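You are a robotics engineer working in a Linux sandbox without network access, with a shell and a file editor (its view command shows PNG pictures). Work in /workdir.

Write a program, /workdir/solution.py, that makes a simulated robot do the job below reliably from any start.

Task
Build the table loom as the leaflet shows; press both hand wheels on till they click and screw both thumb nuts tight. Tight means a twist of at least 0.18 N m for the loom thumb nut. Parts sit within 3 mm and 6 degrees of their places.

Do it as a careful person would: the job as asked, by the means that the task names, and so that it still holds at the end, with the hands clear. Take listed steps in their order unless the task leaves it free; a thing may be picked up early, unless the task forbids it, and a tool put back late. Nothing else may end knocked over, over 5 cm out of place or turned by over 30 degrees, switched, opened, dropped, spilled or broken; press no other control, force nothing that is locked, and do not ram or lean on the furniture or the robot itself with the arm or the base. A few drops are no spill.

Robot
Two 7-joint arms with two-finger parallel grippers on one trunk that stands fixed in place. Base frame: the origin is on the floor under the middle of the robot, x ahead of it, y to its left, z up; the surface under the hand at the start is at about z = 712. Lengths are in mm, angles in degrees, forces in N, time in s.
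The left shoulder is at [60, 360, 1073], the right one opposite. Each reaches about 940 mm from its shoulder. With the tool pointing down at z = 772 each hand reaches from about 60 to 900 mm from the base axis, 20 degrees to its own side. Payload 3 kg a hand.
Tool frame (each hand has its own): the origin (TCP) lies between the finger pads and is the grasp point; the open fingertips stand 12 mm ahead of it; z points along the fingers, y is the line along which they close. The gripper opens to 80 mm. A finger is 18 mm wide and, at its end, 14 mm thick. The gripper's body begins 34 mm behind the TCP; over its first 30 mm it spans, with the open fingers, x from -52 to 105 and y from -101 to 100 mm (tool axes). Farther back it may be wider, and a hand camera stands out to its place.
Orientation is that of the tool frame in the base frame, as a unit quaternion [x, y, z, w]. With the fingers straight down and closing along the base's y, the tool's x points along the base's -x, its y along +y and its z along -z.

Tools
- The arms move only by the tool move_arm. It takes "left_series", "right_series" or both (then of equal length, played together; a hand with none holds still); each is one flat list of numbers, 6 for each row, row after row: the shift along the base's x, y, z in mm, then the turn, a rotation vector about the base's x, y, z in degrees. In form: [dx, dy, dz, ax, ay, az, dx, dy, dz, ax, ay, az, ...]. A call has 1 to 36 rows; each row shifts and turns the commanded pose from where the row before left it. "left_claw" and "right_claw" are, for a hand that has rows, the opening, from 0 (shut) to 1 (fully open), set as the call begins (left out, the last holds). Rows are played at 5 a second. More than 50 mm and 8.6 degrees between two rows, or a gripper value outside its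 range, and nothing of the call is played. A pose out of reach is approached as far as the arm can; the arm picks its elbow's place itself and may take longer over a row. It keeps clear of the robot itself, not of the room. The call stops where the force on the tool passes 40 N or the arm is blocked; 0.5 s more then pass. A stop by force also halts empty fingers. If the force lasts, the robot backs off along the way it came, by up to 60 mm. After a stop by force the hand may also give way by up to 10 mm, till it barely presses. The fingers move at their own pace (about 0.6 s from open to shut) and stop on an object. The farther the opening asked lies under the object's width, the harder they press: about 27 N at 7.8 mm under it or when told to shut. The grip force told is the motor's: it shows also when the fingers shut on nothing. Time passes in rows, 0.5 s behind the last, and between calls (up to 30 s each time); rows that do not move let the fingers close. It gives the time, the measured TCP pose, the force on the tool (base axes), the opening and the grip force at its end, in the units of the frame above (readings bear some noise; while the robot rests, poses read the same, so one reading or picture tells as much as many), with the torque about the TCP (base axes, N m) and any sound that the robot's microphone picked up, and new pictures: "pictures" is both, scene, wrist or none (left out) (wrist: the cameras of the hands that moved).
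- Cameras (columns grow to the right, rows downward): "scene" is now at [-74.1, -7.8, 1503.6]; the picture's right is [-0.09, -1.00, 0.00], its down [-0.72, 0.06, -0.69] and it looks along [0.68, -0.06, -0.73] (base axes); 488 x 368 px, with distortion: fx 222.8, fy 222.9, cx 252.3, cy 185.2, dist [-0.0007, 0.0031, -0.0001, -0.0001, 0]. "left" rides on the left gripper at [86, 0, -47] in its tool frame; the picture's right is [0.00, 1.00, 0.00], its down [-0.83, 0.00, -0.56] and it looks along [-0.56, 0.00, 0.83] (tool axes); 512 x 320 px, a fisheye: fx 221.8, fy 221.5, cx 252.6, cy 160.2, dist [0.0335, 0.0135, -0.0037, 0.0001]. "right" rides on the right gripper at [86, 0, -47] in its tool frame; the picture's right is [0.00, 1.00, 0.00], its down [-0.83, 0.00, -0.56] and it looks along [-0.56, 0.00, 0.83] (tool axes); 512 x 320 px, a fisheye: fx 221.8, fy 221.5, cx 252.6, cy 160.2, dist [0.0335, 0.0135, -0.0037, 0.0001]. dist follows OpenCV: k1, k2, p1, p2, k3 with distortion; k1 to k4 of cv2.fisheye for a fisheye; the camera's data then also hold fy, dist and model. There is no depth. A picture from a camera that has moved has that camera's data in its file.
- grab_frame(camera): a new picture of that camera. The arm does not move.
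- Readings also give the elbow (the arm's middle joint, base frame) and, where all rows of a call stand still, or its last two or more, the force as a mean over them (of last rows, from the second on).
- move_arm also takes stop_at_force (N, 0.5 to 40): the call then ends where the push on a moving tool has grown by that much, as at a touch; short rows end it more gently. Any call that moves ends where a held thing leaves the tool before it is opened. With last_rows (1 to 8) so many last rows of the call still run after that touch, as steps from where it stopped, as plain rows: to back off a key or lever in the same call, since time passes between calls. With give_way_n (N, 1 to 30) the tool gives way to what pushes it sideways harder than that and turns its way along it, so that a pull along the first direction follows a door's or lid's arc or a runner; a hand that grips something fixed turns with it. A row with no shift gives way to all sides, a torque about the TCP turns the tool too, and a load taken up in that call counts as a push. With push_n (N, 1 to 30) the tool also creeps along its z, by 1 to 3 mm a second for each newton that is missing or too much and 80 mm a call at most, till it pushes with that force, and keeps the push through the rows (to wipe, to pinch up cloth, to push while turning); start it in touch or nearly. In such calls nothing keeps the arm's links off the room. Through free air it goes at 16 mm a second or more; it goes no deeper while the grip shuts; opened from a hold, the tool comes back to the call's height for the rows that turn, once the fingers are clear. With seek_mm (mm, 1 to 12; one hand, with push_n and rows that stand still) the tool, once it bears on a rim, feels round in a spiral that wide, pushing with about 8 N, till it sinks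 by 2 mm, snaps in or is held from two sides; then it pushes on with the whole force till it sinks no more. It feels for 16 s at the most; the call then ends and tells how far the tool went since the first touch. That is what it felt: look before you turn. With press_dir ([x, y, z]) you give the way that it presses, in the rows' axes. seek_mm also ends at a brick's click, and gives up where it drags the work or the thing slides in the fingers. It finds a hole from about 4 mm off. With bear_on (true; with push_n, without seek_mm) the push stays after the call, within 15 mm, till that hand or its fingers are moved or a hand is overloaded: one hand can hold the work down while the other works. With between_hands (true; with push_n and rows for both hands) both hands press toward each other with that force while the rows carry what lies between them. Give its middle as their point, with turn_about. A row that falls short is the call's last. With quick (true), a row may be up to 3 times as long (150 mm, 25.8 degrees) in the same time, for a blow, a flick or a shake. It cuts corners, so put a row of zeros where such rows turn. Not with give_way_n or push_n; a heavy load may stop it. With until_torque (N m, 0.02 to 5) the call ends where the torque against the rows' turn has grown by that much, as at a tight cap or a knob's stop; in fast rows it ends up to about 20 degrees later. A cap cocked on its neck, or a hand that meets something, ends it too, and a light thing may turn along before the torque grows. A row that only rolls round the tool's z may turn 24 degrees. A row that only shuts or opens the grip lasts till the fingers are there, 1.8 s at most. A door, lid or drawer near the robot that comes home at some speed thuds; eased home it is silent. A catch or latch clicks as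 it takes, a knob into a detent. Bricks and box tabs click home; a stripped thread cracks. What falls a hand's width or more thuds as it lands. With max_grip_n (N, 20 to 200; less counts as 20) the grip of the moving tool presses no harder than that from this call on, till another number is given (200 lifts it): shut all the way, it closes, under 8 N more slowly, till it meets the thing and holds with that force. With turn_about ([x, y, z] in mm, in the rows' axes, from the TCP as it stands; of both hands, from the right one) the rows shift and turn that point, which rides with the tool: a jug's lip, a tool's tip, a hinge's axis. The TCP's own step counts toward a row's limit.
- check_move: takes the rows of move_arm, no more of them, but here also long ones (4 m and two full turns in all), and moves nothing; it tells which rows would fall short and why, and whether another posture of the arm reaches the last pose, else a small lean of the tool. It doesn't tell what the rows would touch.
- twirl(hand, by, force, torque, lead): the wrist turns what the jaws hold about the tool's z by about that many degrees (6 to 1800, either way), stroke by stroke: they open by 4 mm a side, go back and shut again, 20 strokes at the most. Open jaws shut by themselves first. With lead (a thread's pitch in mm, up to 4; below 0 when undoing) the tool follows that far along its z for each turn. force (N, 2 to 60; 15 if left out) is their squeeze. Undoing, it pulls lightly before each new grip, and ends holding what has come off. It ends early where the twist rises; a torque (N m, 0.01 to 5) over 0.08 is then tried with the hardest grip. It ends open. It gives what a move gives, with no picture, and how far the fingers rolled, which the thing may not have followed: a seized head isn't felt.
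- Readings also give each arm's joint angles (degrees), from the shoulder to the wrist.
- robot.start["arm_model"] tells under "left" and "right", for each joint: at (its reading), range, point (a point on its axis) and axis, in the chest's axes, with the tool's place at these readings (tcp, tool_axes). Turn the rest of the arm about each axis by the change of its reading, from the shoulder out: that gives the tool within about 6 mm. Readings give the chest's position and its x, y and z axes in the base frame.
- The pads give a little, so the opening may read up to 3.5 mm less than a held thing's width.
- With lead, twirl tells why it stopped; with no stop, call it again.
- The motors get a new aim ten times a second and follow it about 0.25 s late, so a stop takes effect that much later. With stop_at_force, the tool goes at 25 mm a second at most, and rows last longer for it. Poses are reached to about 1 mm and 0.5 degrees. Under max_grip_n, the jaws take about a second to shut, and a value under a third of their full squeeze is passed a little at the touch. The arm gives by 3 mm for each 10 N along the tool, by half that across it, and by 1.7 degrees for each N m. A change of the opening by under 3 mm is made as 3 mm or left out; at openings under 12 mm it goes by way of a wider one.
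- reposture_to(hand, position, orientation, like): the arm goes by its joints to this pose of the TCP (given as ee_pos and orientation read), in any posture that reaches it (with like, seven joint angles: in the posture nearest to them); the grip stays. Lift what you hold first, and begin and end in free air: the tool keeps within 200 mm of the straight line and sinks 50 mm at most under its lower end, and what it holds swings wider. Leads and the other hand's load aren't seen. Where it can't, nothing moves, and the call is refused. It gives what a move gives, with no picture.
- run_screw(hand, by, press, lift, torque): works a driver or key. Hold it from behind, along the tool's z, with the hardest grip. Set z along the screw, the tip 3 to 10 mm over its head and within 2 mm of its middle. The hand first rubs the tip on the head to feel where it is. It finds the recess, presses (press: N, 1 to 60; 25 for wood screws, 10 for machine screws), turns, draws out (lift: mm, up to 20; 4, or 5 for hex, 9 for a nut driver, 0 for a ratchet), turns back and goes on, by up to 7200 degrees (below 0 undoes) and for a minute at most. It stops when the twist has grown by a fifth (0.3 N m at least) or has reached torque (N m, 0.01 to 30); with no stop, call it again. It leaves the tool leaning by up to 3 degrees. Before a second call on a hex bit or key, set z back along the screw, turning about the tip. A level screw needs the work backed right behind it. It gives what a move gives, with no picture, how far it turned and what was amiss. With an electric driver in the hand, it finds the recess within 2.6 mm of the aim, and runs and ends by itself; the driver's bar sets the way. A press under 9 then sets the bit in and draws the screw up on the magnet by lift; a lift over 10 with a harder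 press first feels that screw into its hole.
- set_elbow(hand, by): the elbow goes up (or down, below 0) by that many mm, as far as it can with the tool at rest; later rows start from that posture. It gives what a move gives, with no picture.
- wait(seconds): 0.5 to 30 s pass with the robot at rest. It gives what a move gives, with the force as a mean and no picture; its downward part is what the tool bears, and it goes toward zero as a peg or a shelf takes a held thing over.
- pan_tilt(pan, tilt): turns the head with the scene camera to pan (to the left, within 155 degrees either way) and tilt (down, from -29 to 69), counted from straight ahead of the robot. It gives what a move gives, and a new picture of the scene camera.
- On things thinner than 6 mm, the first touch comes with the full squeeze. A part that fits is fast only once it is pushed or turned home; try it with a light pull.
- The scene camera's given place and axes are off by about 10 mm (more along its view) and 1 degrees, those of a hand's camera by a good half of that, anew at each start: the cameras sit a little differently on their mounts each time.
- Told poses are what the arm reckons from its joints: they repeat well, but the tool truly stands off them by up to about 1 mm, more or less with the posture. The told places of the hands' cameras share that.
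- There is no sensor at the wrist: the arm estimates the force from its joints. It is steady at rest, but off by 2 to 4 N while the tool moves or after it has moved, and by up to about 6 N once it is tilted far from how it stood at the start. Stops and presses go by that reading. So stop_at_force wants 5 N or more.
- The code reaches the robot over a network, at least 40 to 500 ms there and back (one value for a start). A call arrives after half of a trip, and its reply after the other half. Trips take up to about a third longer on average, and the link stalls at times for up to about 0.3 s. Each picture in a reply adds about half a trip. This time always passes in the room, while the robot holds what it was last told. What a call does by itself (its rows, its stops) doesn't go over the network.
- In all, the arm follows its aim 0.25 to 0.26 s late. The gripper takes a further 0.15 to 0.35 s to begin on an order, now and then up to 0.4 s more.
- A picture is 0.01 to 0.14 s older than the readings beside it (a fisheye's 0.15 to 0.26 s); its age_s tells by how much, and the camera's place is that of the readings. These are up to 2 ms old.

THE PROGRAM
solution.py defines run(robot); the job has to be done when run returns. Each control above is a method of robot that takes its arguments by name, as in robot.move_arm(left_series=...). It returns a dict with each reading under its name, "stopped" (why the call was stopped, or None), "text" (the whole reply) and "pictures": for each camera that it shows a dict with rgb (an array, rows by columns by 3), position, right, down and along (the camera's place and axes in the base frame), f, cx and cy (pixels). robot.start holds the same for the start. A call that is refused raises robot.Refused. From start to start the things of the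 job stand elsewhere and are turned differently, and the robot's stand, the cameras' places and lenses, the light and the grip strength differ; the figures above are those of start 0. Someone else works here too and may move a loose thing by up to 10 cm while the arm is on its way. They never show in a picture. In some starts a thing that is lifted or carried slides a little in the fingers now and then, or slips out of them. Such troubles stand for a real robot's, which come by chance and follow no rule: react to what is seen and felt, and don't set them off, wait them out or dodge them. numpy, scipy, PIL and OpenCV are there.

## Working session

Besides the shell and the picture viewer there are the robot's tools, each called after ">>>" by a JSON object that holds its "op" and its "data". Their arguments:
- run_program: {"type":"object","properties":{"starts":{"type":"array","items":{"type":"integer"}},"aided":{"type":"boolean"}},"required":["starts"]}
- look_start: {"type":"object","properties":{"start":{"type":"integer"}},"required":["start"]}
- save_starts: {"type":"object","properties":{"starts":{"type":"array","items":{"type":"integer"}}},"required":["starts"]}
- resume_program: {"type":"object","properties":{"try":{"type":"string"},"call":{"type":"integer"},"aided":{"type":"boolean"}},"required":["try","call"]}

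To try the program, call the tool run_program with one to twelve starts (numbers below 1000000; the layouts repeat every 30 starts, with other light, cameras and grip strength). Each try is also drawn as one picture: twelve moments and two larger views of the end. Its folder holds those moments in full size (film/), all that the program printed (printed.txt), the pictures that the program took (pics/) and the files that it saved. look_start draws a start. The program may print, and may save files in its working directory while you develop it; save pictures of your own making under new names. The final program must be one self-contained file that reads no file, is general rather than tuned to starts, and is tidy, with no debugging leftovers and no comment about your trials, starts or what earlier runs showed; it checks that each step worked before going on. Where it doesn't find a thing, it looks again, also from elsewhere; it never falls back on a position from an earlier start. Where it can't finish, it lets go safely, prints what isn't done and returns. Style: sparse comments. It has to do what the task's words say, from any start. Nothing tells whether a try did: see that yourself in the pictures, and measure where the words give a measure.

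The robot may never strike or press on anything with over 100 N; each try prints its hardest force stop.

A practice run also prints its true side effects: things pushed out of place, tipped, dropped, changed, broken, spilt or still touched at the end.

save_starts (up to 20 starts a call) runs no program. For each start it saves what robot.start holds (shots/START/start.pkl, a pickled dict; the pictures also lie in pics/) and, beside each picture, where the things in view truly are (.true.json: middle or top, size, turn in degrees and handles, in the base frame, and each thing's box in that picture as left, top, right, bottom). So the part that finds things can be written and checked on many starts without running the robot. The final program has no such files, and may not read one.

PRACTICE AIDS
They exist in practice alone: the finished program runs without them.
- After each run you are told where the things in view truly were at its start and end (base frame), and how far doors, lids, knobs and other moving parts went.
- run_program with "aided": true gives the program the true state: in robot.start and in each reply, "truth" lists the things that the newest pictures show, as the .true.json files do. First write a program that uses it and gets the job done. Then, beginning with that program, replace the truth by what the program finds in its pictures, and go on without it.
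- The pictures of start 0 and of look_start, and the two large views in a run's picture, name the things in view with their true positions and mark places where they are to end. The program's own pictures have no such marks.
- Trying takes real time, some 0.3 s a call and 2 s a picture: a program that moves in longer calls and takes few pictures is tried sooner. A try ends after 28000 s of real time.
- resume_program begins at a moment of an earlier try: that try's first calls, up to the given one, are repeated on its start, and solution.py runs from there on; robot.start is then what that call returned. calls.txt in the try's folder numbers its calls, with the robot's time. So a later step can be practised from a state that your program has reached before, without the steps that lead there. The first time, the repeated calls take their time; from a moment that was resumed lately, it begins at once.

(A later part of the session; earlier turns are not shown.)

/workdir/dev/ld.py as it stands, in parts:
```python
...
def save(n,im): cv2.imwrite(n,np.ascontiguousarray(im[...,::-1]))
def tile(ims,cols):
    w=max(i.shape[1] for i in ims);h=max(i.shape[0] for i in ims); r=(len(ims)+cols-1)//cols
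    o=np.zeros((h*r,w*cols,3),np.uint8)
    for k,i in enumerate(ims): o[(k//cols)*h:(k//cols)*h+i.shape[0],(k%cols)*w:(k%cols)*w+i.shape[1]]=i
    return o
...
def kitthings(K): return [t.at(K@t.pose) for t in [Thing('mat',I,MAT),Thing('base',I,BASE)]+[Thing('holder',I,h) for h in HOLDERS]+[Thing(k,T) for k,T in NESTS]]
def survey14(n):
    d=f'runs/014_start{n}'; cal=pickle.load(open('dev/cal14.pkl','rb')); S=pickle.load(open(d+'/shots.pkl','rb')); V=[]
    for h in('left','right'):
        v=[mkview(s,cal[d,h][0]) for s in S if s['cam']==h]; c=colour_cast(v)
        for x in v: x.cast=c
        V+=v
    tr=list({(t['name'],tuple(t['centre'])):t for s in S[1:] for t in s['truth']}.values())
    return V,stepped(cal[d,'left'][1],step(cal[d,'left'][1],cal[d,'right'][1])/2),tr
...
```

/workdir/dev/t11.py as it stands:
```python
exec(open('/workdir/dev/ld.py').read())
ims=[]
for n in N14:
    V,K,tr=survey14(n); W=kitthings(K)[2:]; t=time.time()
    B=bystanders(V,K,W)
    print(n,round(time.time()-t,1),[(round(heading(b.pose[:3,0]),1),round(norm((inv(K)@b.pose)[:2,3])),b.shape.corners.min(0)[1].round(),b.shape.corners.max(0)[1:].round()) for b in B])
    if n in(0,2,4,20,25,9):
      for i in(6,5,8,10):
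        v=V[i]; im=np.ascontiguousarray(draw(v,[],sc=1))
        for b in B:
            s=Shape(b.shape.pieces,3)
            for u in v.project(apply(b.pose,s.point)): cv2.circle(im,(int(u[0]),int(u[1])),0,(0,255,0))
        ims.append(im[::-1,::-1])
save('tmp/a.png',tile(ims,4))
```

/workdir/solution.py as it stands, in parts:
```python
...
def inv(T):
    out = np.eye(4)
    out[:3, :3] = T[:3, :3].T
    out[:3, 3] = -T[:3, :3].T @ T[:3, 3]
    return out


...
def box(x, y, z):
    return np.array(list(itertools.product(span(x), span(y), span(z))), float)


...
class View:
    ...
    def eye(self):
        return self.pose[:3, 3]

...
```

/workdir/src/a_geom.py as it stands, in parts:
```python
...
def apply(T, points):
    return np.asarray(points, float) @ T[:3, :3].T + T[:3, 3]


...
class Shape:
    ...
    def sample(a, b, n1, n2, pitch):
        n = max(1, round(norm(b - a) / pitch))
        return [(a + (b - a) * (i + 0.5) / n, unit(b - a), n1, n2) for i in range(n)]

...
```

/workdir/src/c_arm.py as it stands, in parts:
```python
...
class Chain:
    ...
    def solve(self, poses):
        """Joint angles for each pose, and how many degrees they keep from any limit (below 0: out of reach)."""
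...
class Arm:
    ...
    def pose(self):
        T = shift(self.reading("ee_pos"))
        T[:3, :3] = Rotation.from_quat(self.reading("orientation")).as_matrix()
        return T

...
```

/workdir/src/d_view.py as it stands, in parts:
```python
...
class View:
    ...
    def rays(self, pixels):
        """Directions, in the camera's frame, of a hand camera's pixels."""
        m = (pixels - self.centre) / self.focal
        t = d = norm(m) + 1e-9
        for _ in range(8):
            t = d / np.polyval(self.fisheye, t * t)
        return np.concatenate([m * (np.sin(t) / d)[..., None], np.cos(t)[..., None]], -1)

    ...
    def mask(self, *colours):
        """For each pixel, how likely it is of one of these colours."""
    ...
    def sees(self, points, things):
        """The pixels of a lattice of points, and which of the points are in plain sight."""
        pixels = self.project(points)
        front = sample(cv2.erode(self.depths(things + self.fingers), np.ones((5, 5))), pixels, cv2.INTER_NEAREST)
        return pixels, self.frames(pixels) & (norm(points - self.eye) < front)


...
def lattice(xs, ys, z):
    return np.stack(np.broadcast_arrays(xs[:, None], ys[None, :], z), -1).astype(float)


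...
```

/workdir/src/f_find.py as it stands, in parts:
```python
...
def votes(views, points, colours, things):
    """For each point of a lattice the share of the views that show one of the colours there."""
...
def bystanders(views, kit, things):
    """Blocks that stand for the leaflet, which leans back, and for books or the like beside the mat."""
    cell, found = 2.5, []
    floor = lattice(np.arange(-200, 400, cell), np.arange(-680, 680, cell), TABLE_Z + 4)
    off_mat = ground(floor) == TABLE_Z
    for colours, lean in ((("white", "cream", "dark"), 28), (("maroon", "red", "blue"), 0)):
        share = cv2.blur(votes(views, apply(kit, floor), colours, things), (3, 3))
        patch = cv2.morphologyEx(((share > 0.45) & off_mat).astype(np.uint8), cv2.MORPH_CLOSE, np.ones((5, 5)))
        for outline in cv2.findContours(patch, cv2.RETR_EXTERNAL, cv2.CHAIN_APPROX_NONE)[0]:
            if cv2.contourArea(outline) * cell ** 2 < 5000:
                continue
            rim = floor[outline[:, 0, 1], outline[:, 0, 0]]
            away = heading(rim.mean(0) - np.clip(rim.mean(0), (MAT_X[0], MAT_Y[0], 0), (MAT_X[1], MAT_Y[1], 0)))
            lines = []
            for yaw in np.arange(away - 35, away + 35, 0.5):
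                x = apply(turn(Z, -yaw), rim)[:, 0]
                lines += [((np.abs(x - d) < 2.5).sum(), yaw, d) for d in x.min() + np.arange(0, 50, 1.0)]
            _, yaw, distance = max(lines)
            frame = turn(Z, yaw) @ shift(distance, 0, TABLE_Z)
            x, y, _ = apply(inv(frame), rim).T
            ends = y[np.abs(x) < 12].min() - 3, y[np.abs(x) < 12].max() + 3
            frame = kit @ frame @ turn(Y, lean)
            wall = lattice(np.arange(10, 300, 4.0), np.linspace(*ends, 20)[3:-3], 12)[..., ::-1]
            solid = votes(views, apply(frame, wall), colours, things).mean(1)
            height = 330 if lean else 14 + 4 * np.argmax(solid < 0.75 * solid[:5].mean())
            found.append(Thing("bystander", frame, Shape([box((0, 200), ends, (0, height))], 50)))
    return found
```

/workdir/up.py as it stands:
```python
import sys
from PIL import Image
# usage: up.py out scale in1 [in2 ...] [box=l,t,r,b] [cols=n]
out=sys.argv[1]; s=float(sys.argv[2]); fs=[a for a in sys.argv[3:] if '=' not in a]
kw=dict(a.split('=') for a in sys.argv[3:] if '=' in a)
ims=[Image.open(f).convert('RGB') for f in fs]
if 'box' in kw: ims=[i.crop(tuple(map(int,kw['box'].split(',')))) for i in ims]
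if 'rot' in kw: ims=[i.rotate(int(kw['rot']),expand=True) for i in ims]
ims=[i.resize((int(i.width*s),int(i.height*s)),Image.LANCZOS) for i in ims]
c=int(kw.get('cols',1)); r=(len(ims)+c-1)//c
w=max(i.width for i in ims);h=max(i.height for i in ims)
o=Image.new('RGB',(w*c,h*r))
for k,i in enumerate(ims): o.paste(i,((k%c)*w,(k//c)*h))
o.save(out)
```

View /workdir/tmp/a.png

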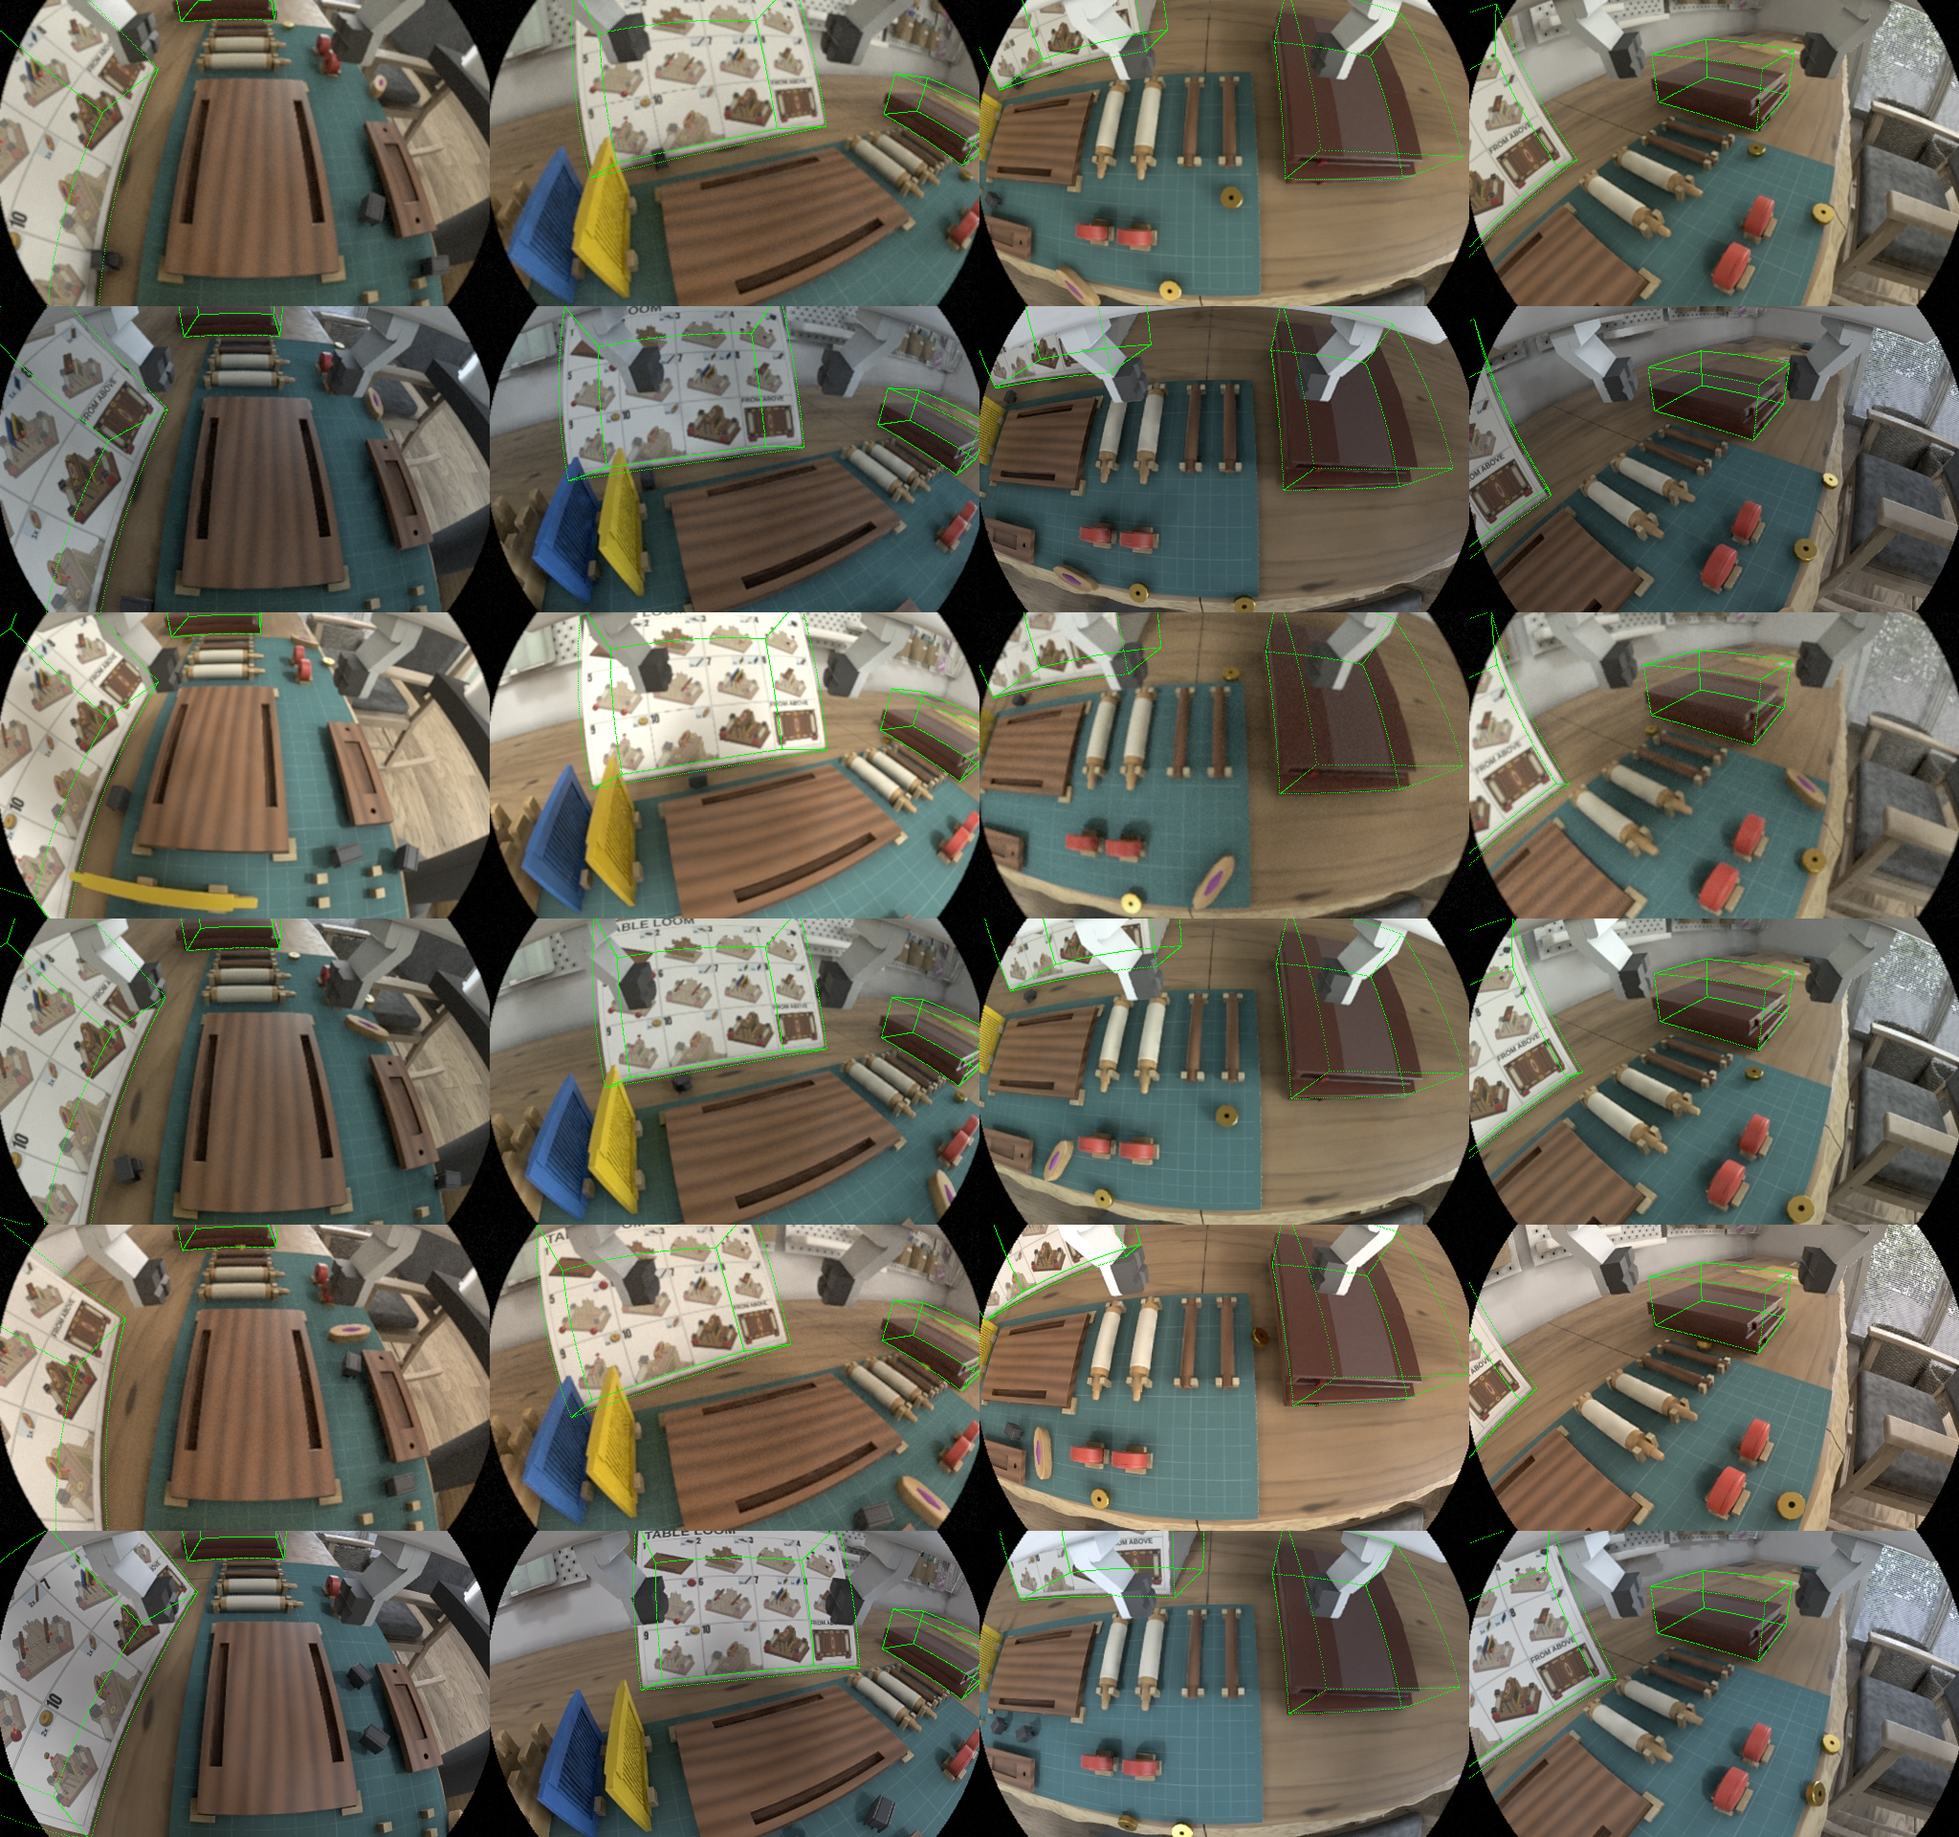

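```bash
cd /workdir; python3 - <<'E'
s=open('src/f_find.py').read()
s=s.replace('''            solid = votes(views, apply(frame, wall), colours, things).mean(1)
            height = 330 if lean else 14 + 4 * np.argmax(solid < 0.75 * solid[:5].mean())
''','''            height = 330
            for view in [] if lean else views:
                pixels, seen = view.sees(apply(frame, wall), things)
                clear = (seen & (sample(view.mask(*colours), pixels) < 0.15)).mean(1) > 0.8
                height = wall[clear, 0, 2].min(initial=height)
''').replace("np.arange(10, 300, 4.0)","np.arange(30, 300, 4.0)")
open('src/f_find.py','w').write(s)
E
OMP_NUM_THREADS=1 python3 dev/t11.py | sed 's/np.float64//g; s/array//g' | cut -c50-; python3 up.py tmp/b.png 3 runs/014_start20/pics/031_right.png runs/014_start20/pics/025_right.png rot=180 cols=1; grep -n "miss\|down" runs/007_start22/printed.txt runs/008_start22/printed.txt runs/011_start22/printed.txt runs/012_start22/printed.txt | cut -c1-260 | head -40
```

```text
-92.5), 418, (-42.0), ([202.,  74.]))]
-91.4), 418, (-52.0), ([189.,  78.]))]
(-90.9), 416, (-61.0), ([190.,  82.]))]
-91.0), 419, (-58.0), ([188.,  82.]))]
(-90.9), 421, (-58.0), ([193.,  78.]))]
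-91.0), 421, (-58.0), ([193.,  86.]))]
(-90.4), 421, (-62.0), ([179.,  82.]))]
((-93.0), 416, (-43.0), ([213.,  82.]))]
 ((-90.5), 421, (-62.0), ([189.,  82.]))]
(-91.0), 421, (-58.0), ([191.,  70.]))]
((-89.4), 428, (-72.0), ([177.,  78.]))]
((-90.5), 419, (-62.0), ([189.,  82.]))]
runs/007_start22/printed.txt:7:side1 down [ 655.2 -110.   824.4] F [0.3 0.9 1.7] M [-0.23, 0.0, -0.07] w 12.0 43.3 t 21.3 ["stopped in row 7 (left hand): the force on the tool changed by as much as was asked; the commanded pose now lies on the row's line, as f
runs/007_start22/printed.txt:8:    miss [0.2 0.  0.4 0.  0.  0.2]
runs/007_start22/printed.txt:17:side2 down [ 775.4 -109.7  824.1] F [ 0.  -0.5  1.7] M [0.04, -0.01, -0.19] w 12.0 43.2 t 54.0 ["stopped in row 7 (right hand): the force on the tool changed by as much as was asked; the commanded pose now lies on the row's line
runs/007_start22/printed.txt:18:    miss [ 0.4  0.3  0.1 -0.   0.   0. ]
runs/007_start22/printed.txt:27:beam down [715.5 -10.1 765.9] F [-0.3 -0.1  5.8] M [-0.13, 0.19, -0.11] w 23.9 43.3 t 82.2 []
runs/007_start22/printed.txt:28:    miss [ 0.5 -0.1 -1.1 -0.1  0.2 -0. ]
runs/007_start22/printed.txt:37:beam down [ 715.9 -210.4  765.8] F [-1.8  0.   6.6] M [-0.07, 0.25, -0.1] w 23.9 43.5 t 106.9 []
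runs/007_start22/printed.txt:38:    miss [ 0.9 -0.4 -1.2  0.1  0.  -0.1]
runs/008_start22/printed.txt:9:key down [ 655.7 -210.   790.2] F [-1.2 -0.6  0.5] M [-0.02, -0.1, -0.09] w 18.4 43.1 t 136.7 ["stopped in row 8 (right hand): the force on the tool changed by as much as was asked; the commanded pose now lies on the row's line, 
runs/008_start22/printed.txt:10:    miss [ 0.7  0.  -0.8 -0.1  0.2 -0.2]
runs/008_start22/printed.txt:23:key down [656.4 -10.  791.6] F [-0.5  0.3  0.9] M [0.04, 0.02, -0.05] w 18.4 43.2 t 166.0 ["stopped in row 8 (left hand): the force on the tool changed by as much as was asked; the commanded pose now lies on the row's line, as f
runs/008_start22/printed.txt:24:    miss [ 0.2  0.   0.6 -0.1 -0.1  0.1]
runs/008_start22/printed.txt:37:key down [776.8 -10.4 791.3] F [-2.8  2.2  6.2] M [-0.01, 0.0, -0.06] w 18.4 43.1 t 190.1 []
runs/008_start22/printed.txt:38:    miss [ 0.6 -0.4  0.3 -0.1  0.1 -0.1]
runs/011_start22/printed.txt:7:rod down [717.4 -48.1 782.5] F [-1.6  0.5  3.3] M [-0.11, -0.01, -0.13] w 14.5 43.5 t 372.8 ['stops so far: 1, the hardest at 54 N', "stopped in row 9 (right hand): the force on the tool changed by as much as was asked; the comma
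runs/011_start22/printed.txt:8:    miss [ 0.   0.9  2.5 -0.2 -0.3 -0. ]
runs/011_start22/printed.txt:17:rod down [ 717.4 -171.   782.5] F [0.9 3.3 2.7] M [-0.1, 0.06, -0.03] w 14.5 42.9 t 396.1 ['stops so far: 2, the hardest at 54 N', "stopped in row 9 (right hand): the force on the tool changed by as much as was asked; the comman
runs/011_start22/printed.txt:18:    miss [ 0.   2.   2.5  0.  -0.1  0. ]
runs/011_start22/printed.txt:27:heddle down [ 718.  -125.4  827.8] F [-0.5  3.6  2. ] M [0.12, 0.03, 0.11] w 9.2 43.5 t 429.9 ['stops so far: 2, the hardest at 54 N', "stopped in row 30 (left hand): the force on the tool changed by as much as was asked; the co
runs/011_start22/printed.txt:28:    miss [ 0.6  1.6 -2.2 -0.1 -0.2  0.1]
runs/011_start22/printed.txt:37:heddle down [717.5 -94.8 905.1] F [-0.3 -0.2  1.8] M [0.11, 0.06, -0.04] w 9.2 43.2 t 455.8 ['stops so far: 2, the hardest at 54 N', "stopped in row 7 (left hand): the force on the tool changed by as much as was asked; the comma
runs/011_start22/printed.txt:38:    miss [ 0.1  0.2 75.1 -0.   0.2  0.3]
runs/011_start22/printed.txt:48:bar down [ 717.5 -110.4  862. ] F [-1.5 -1.6  4.2] M [0.05, 0.0, -0.02] w 51.3 42.8 t 487.0 ['stops so far: 2, the hardest at 54 N', "stopped in row 6 (right hand): the force on the tool changed by as much as was asked; the comm
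runs/011_start22/printed.txt:49:    miss [ 0.1  0.6 20.  -0.   0.   0.2]
runs/011_start22/printed.txt:57:nut down [ 658.  -110.4  867.2] F [-0.2  0.3  2.8] M [-0.07, -0.08, -0.09] w 0.0 31.7 t 512.9 ['stops so far: 2, the hardest at 54 N', "stopped in row 7 (right hand): the force on the tool changed by as much as was asked; the co
runs/012_start22/printed.txt:9:bar down [ 718.3 -108.7  843. ] F [-2.1  0.9  2.8] M [-0.15, -0.21, -0.09] w 51.3 42.8 t 490.3 ['stops so far: 2, the hardest at 54 N', "stopped in row 11 (right hand): the force on the tool changed by as much as was asked; the c
runs/012_start22/printed.txt:10:    miss [ 0.7  0.3  1.   0.   0.  -0.3]
runs/012_start22/printed.txt:22:nut down [ 658.  -109.4  869. ] F [-0.6  0.6  2.5] M [-0.12, -0.12, -0.08] w 12.9 42.9 t 521.7 ['stops so far: 3, the hardest at 72 N', "stopped in row 6 (right hand): the force on the tool changed by as much as was asked; the c
```

View /workdir/tmp/b.png

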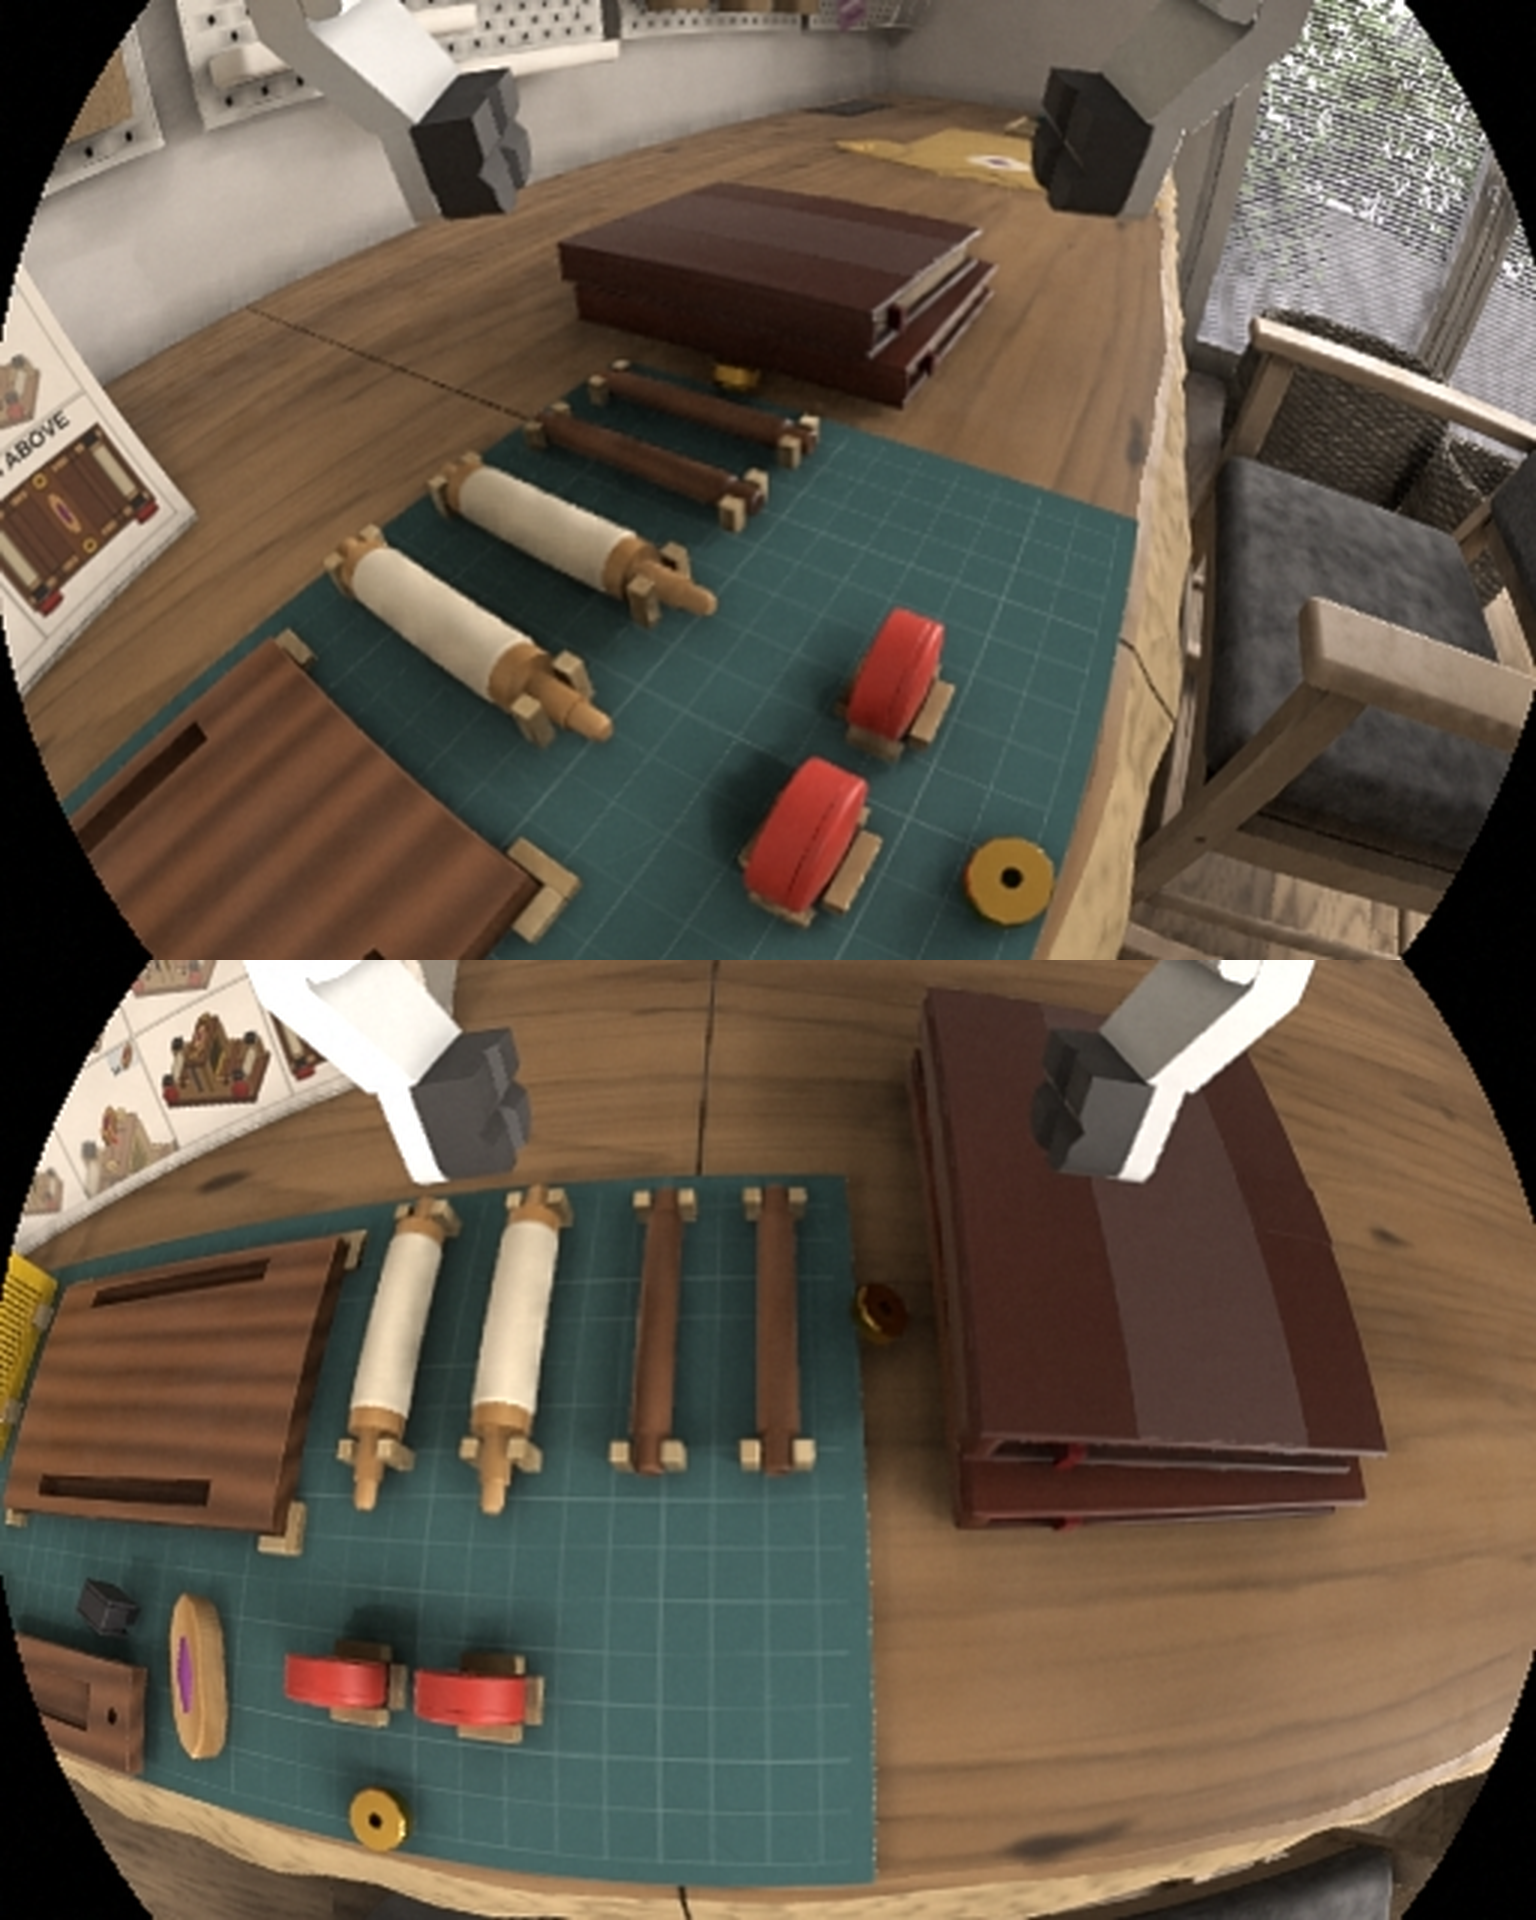

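```bash
cd /workdir; cat > dev/t12.py <<'E'
exec(open('/workdir/dev/ld.py').read())
ims=[]
for n in (0,20,13):
    V,K,tr=survey14(n); W=kitthings(K)[2:]
    for x in(-20,30,100):
        P=apply(K,lattice(np.arange(100,-30,-1.),np.arange(-380,-600,-1.),x)[...,::-1]); m=np.ones(P.shape[:2])
        for v in V:
            px,ok=v.sees(P,W); m=np.minimum(m,np.where(ok,sample(cv2.GaussianBlur(v.mask('maroon','red','dark'),(0,0),.7),px),1))
        im=cv2.resize(np.dstack([(m*255).astype(np.uint8)]*3),None,fx=2,fy=2); im[::20,:,0]=160; im[:,::20,0]=160; im[240,:,1]=255
        ims.append(im)
save('tmp/a.png',tile(ims,3))
V,K,tr=survey14(20)
def tri(obs):
    A=0;b=0
    for i,(u,v) in obs:
        w=V[i]; d=w.rays(np.array([511-(u+.5)/3+.5,319-(v+.5)/3+.5]))@w.pose[:3,:3].T; M=np.eye(3)-np.outer(d,d); A=A+M; b=b+M@w.eye
    return apply(inv(K),np.linalg.solve(A,b))
print(tri([(10,(871,310)),(8,(992,1433-960))]),tri([(10,(558,243)),(8,(930,988-960))]),tri([(10,(902,407)),(8,(957,1528-960))]))
E
python3 dev/t12.py
```

```text
[ -46.56 -416.32   35.48] [ 195.12 -426.32   34.67] [ -69.14 -416.82  -18.07]
```

View /workdir/tmp/a.png

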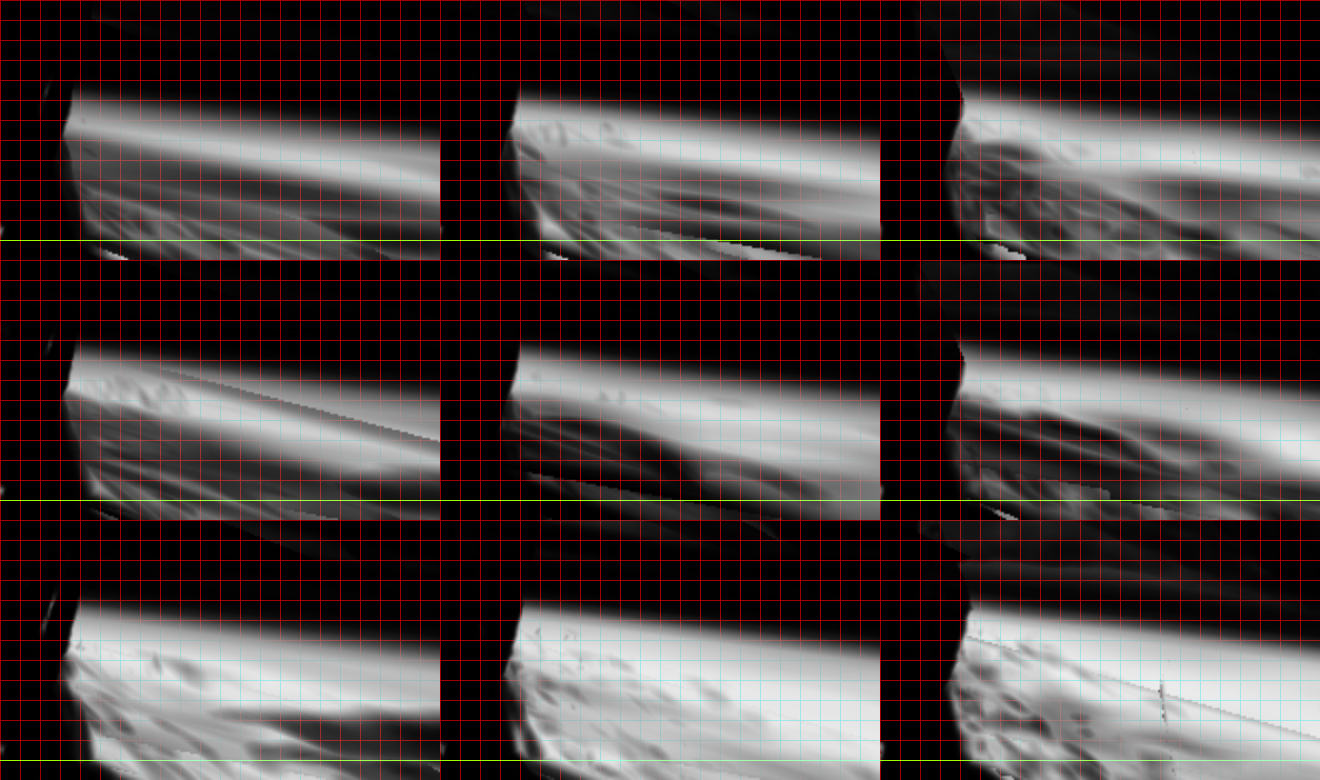

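```bash
cd /workdir; python3 - <<'E'
s=open('src/f_find.py').read()
s=s.replace("np.arange(30, 300, 4.0), np.linspace(*ends, 20)[3:-3], 12)","np.arange(56, 300, 2.0), np.linspace(*ends, 20)[4:-4], 130)")
s=s.replace("< 0.15)).mean(1) > 0.8","< 0.3)).mean(1) > 0.8").replace("box((0, 200), ends","box((0 if lean else -8, 200), ends")
open('src/f_find.py','w').write(s)
E
OMP_NUM_THREADS=1 python3 dev/t11.py | sed 's/np.float64//g; s/array//g' | cut -c50- | tr '\n' ' '
grep -n "stopped in row" runs/007_start22/printed.txt | head -1 | cut -c1-600;  sed -n 1,60p runs/010_start22/printed.txt | cut -c1-170
```

```text
-92.5), 418, (-42.0), ([202.,  56.]))] -91.4), 418, (-52.0), ([189.,  60.]))] (-90.9), 416, (-61.0), ([190.,  62.]))] -91.0), 419, (-58.0), ([188.,  62.]))] (-90.9), 421, (-58.0), ([193.,  58.]))] -91.0), 421, (-58.0), ([193.,  62.]))] (-90.4), 421, (-62.0), ([179.,  60.]))] ((-93.0), 416, (-43.0), ([213.,  62.]))]  ((-90.5), 421, (-62.0), ([189.,  60.]))] (-91.0), 421, (-58.0), ([191.,  60.]))] ((-89.4), 428, (-72.0), ([177.,  58.]))] ((-90.5), 419, (-62.0), ([189.,  62.]))] 7:side1 down [ 655.2 -110.   824.4] F [0.3 0.9 1.7] M [-0.23, 0.0, -0.07] w 12.0 43.3 t 21.3 ["stopped in row 7 (left hand): the force on the tool changed by as much as was asked; the commanded pose now lies on the row's line, as far along as the tool got"]
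wheel at [ 579.1 -343.7  740.9] F [-0.4  0.9  1.3] M [-0.08, 0.01, -0.17] w 46.0 0.1 t 232.4 []
wheel shut [ 579.2 -343.8  740.9] F [-0.9  0.9  1.2] M [-0.08, -0.04, -0.17] w 39.1 42.9 t 234.3 []
wheel lifted [ 578.8 -343.7  770.8] F [-1.1  0.8  0.4] M [-0.13, -0.02, -0.13] w 39.1 42.8 t 235.9 []
wheel before [615.1 -10.1 765.5] F [-1.7 -0.7  1.8] M [0.04, -0.12, -0.16] w 39.1 42.9 t 242.8 []
   T loom beam [708.0, -10.0, 762.0] -90.0 90 [747.0, 777.0]
   T loom beam [709.0, -210.0, 762.0] -90.0 90 [747.0, 777.0]
   T loom hand wheel [632.0, -210.0, 761.0] -90.0 90 [735.0, 788.0]
wheel touch [631.3 -10.7 765.6] F [-1.3  0.7  0. ] M [-0.21, -0.14, -0.12] w 39.1 42.2 t 245.6 []
   T loom side [655.0, -110.0, 788.0] -90.0 0 [722.0, 855.0]
   T loom side [775.0, -111.0, 788.0] 90.0 0 [722.0, 855.0]
   T loom beam [709.0, -10.0, 762.0] -90.0 90 [747.0, 778.0]
   T loom beam [709.0, -210.0, 762.0] -90.0 90 [747.0, 777.0]
   T loom hand wheel [632.0, -210.0, 761.0] -90.0 90 [735.0, 788.0]
   T loom side [655.0, -110.0, 788.0] -90.0 0 [722.0, 855.0]
   T loom side [775.0, -111.0, 788.0] 90.0 0 [722.0, 855.0]
   T loom beam [709.0, -10.0, 762.0] -90.0 90 [747.0, 777.0]
   T loom beam [709.0, -210.0, 762.0] -90.0 90 [747.0, 777.0]
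   T loom hand wheel [632.0, -210.0, 761.0] -90.0 90 [735.0, 788.0]
hold [ 774.7 -110.   823.9] F [-0.5 -0.7  2. ] M [0.01, 0.07, 0.02] w 12.0 42.3 t 263.6 []
press at [ 599.9 -209.4  764. ] F [ 0.6  0.1 -1.2] M [0.15, 0.35, -0.16] w 0.0 30.0 t 276.7 []
[ 8.3 -0.1  0.   0.3 -0.3  0.1] [ 40.1  60.3   8.9  78.  -96.1  26.7 -46.5]
   T loom side [655.0, -110.0, 788.0] -90.0 0 [722.0, 855.0]
   T loom side [775.0, -111.0, 789.0] 90.0 0 [722.0, 855.0]
   T loom beam [708.0, -10.0, 762.0] -90.0 90 [747.0, 777.0]
   T loom beam [708.0, -211.0, 762.0] -90.0 90 [747.0, 777.0]
   T loom hand wheel [632.0, -210.0, 761.0] -90.0 90 [735.0, 788.0]
  push [ 606.5 -209.5  764. ] F [ 0.4  0.  -1.4] M [0.16, 0.28, -0.15] w 0.0 30.3 t 279.1 []
        hold [ 774.7 -110.   823.9] [ 0.1 -0.1  1.7]
  push [ 607.4 -209.8  763.8] F [ 0.4  0.5 -1.4] M [0.1, 0.32, -0.23] w 0.0 30.7 t 280.1 []
        hold [ 774.7 -110.   823.9] [-0.9  0.5  3.2]
  push [ 608.4 -209.8  764. ] F [ 0.5  0.6 -1.4] M [0.08, 0.35, -0.24] w 0.0 30.2 t 281.1 []
        hold [ 774.7 -110.1  823.9] [-1.4  0.2  4.1]
  push [ 609.5 -209.9  763.9] F [ 0.   0.8 -1. ] M [0.04, 0.3, -0.23] w 0.0 30.3 t 282.1 []
        hold [ 774.7 -110.1  823.9] [-1.5  0.6  3.6]
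  push [ 610.2 -209.   763.9] F [ 0.2  0.4 -1.2] M [0.04, 0.35, -0.25] w 0.0 30.5 t 283.1 []
        hold [ 774.9 -110.   823.9] [-0.7 -0.3  4.1]
  push [ 610.3 -209.4  763.9] F [-2.3  0.4 -1.6] M [0.07, 0.33, -0.22] w 0.0 30.3 t 284.0 []
        hold [ 774.9 -110.   823.9] [ 0.7 -1.4  3.4]
  push [ 610.5 -210.3  763.9] F [-3.7  0.4 -1.4] M [0.01, 0.38, -0.23] w 0.0 30.2 t 285.0 []
        hold [ 774.9 -110.   823.9] [ 1.6 -0.4  2.5]
  push [ 610.9 -210.6  764. ] F [-5.7  0.  -1.5] M [0.03, 0.35, -0.16] w 0.0 29.7 t 286.0 []
        hold [ 774.9 -109.8  823.9] [1.8 0.2 2.2]
  push [ 610.9 -210.5  763.9] F [-5.5  0.  -1.5] M [0.01, 0.33, -0.16] w 0.0 30.1 t 287.0 []
        hold [ 774.9 -109.9  823.9] [1.9 0.1 2.3]
  push [ 611.7 -210.1  763.8] F [-5.9 -0.1 -1.1] M [0.05, 0.39, -0.19] w 0.0 29.7 t 288.0 []
        hold [ 775.1 -109.6  823.9] [2.  0.6 2.3]
  push [ 611.9 -211.1  764.1] F [-7.4  0.1 -1.3] M [0.06, 0.4, -0.25] w 0.0 30.0 t 289.0 []
        hold [ 775.1 -109.7  823.9] [2.7 0.8 2.3]
  push [ 611.9 -211.5  763.8] F [-9.3  0.1 -1.3] M [0.01, 0.39, -0.27] w 0.0 30.3 t 289.9 []
        hold [ 775.1 -109.7  823.9] [2.7 0.8 2.3]
  push [ 612.  -211.6  763.3] F [-11.3   0.   -1. ] M [0.01, 0.46, -0.2] w 0.0 30.2 t 290.9 []
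        hold [ 775.2 -109.7  823.9] [3.2 1.  2.3]
  push [ 612.3 -212.1  764.1] F [-12.6   0.2  -0.9] M [0.03, 0.44, -0.2] w 0.0 30.1 t 291.9 []
        hold [ 775.2 -109.7  823.9] [3.7 1.2 2.3]
  push [ 612.3 -212.3  763.3] F [-14.4   0.4  -1. ] M [0.04, 0.42, -0.2] w 0.0 30.1 t 292.9 []
        hold [ 775.4 -109.7  824.1] [4.2 1.4 2.3]
  push [ 612.5 -213.1  763.3] F [-16.1   0.3  -1.3] M [0.1, 0.43, -0.2] w 0.0 30.5 t 293.9 []
        hold [ 775.4 -109.7  824.1] [4.8 1.5 2.3]
  push [ 612.8 -212.9  763.4] F [-16.2   0.2  -1.5] M [0.1, 0.44, -0.2] w 0.0 30.0 t 294.9 []
        hold [ 775.5 -109.7  824.1] [5.  1.6 2.3]
```

```bash
cd /workdir; grep -v "^   T" runs/013_start22/printed.txt | cut -c1-520; grep "T loom thumb" runs/013_start22/printed.txt; grep -n "heard" runs/010_start22/printed.txt | cut -c1-300; sed -n 30,47p dev/two2.py; cat dev/am.py | cut -c1-800
```

```text
nut at [ 619.4 -450.   732.6] F [-0.2  0.7  2.2] M [-0.18, -0.03, -0.07] w 40.2 0.1 t 511.6 ['stops so far: 2, the hardest at 54 N']
nut shut [ 619.2 -449.9  732.4] F [-0.6  0.9  1.6] M [-0.18, -0.07, -0.08] w 23.5 42.4 t 513.0 ['stops so far: 2, the hardest at 54 N']
nut lifted [ 619.3 -450.   762.3] F [ 0.2 -0.2  0.5] M [-0.09, -0.01, -0.23] w 23.5 43.2 t 514.6 ['stops so far: 2, the hardest at 54 N']
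nut down [ 657.8 -108.6  864.5] F [-0.1  0.1  1.8] M [-0.17, -0.07, -0.04] w 23.5 42.4 t 522.3 ['stops so far: 2, the hardest at 54 N', "stopped in row 9 (right hand): the force on the tool changed by as much as was asked; the commanded pose now lies on the row's line, as far along as the tool got"]
twirl [ 657.5 -108.9  862.5] F [0.  0.2 2.4] M [-0.15, 0.0, -0.13] w 37.7 0.0 t 564.1 ['stops so far: 2, the hardest at 54 N', 'fingers rolled: 540.0', 'strokes: 5']
twirl [ 657.5 -108.6  861.3] F [0.3 1.9 1.6] M [-0.33, 0.05, -0.11] w 37.7 0.0 t 606.2 ['stops so far: 2, the hardest at 54 N', 'fingers rolled: 540.0', 'strokes: 5']
twirl [ 656.4 -108.4  860.2] F [-0.8  0.8  0.5] M [-0.23, -0.06, -0.04] w 37.7 0.0 t 648.7 ['stops so far: 2, the hardest at 54 N', 'fingers rolled: 540.0', 'strokes: 5']
twirl [ 657.2 -108.2  858.8] F [-0.1  1.3  1.6] M [-0.22, -0.07, -0.17] w 37.7 0.1 t 691.5 ['stops so far: 2, the hardest at 54 N', 'fingers rolled: 540.0', 'strokes: 5']
twirl [ 657.1 -108.4  858.8] F [-0.6  1.3  2.3] M [-0.24, -0.14, -0.18] w 37.7 0.1 t 705.3 ['stops so far: 2, the hardest at 54 N', 'fingers rolled: 2.0', 'strokes: 2', 'stopped: the twist at the wrist rose to the torque asked for']
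   T loom thumb nut [619.0, -450.0, 724.0] 153.0 0 [718.0, 731.0]
   T loom thumb nut [658.0, -109.0, 865.0] 88.0 0 [858.0, 872.0]
   T loom thumb nut [658.0, -109.0, 856.0] 88.0 0 [850.0, 863.0]
   T loom thumb nut [658.0, -109.0, 855.0] -93.0 0 [848.0, 861.0]
   T loom thumb nut [658.0, -109.0, 853.0] 86.0 0 [847.0, 860.0]
   T loom thumb nut [658.0, -109.0, 852.0] -95.0 0 [845.0, 858.0]
   T loom thumb nut [658.0, -109.0, 850.0] 86.0 0 [844.0, 857.0]
   T loom thumb nut [658.0, -109.0, 850.0] 77.0 0 [844.0, 857.0]
61:  push [ 614.4 -213.2  763.7] F [-17.3   0.5  -1.4] M [0.12, 0.42, -0.27] w 0.0 30.2 t 295.9 ['heard: snap']
118:  push [612.5 -10.3 763.6] F [-14.3   2.3   3.1] M [0.11, 0.38, 0.0] w 0.0 29.5 t 331.8 ['heard: snap']
        g=H.at(T).gaps(W); g=g[6:].min() if g[:6].min()>0 else -1
        if g>2: out.append((tag,T,qq,mm,g,balls(C[name],qq,T)))
    return out
for off in(0,-100):
  K=shift(715,-110+off,732); W=world(K)
  for y in(-100,100):
    hold=[(('post',lean,yaw),K@tool([60,0,92],yaw,lean)) for lean in(-40,-30,-20,-10,0,10,20,30,40) for yaw in(90,-90)]
    press=[]
    for yaw in range(-180,180,15):
      for roll in range(-45,46,15):
        for lean in(15,30,45,60):
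            T=turn(X,roll)@turn(Y,-lean)@tool([0,0,0],yaw); tip=apply(T,box(9,14,(12,))); w=np.exp((tip[:,0]-tip[:,0].max())/.5); c=w@tip/w.sum(); c[0]=tip[:,0].max()
            press.append(((roll,lean,yaw),K@shift(np.array([-93,y,30])-c)@T))
    for hn,pn in(('left','right'),('right','left')):
        Hc=cands(hn,hold,W,36); Pc=cands(pn,press,W,0)
        res=sorted([(min(apart(h[5],p[5])/4,h[3]*1.5+3,p[3]*1.5+3,p[4]*2),apart(h[5],p[5]),h[0],h[3],h[4],p[0],p[3],p[4]) for h in Hc for p in Pc],reverse=True)
        print(off,y,'hold',hn,len(Hc),len(Pc))
        for r in res[:6]: print('   ',[round(float(v),1) if not isinstance(v,tuple) else v for v in r])
AM={'left': {'at': [12.68, 0.67, 5.46, 127.46, -0.08, 51.87, 18.15], 'range': [[-164.0, 164.0], [-99.0, 99.0], [-164.0, 164.0], [6.0, 174.0], [-164.0, 164.0], [-33.0, 179.0], [-209.0, 119.0]], 'point': [[60.0, 360.0, 0.0], [60.0, 360.0, 0.0], [63.6, 359.2, 316.0], [142.0, 333.5, 315.0], [477.4, 223.5, 142.9], [477.4, 223.5, 142.9], [561.0, 196.0, 35.9]], 'axis': [[0.0, 0.0, -1.0], [0.2194, 0.9756, 0.0], [-0.0113, 0.0025, -0.9999], [0.3112, 0.9503, -0.0011], [-0.7474, 0.2455, 0.6173], [0.312, 0.9501, 0.0], [-0.0001, 0.0001, 1.0]], 'slides': [False, False, False, False, False, False, False], 'tcp': [561.0, 196.0, -64.1], 'tool_axes': [[-1.0, 0.0005, -0.0001], [0.0005, 1.0, -0.0001], [0.0001, -0.0001, -1.0]]}, 'right': {'at': [6.22, -12.81, 6.97, 134.81, 1.84, 57.91, 12.02], 'range': [[-164.0
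```

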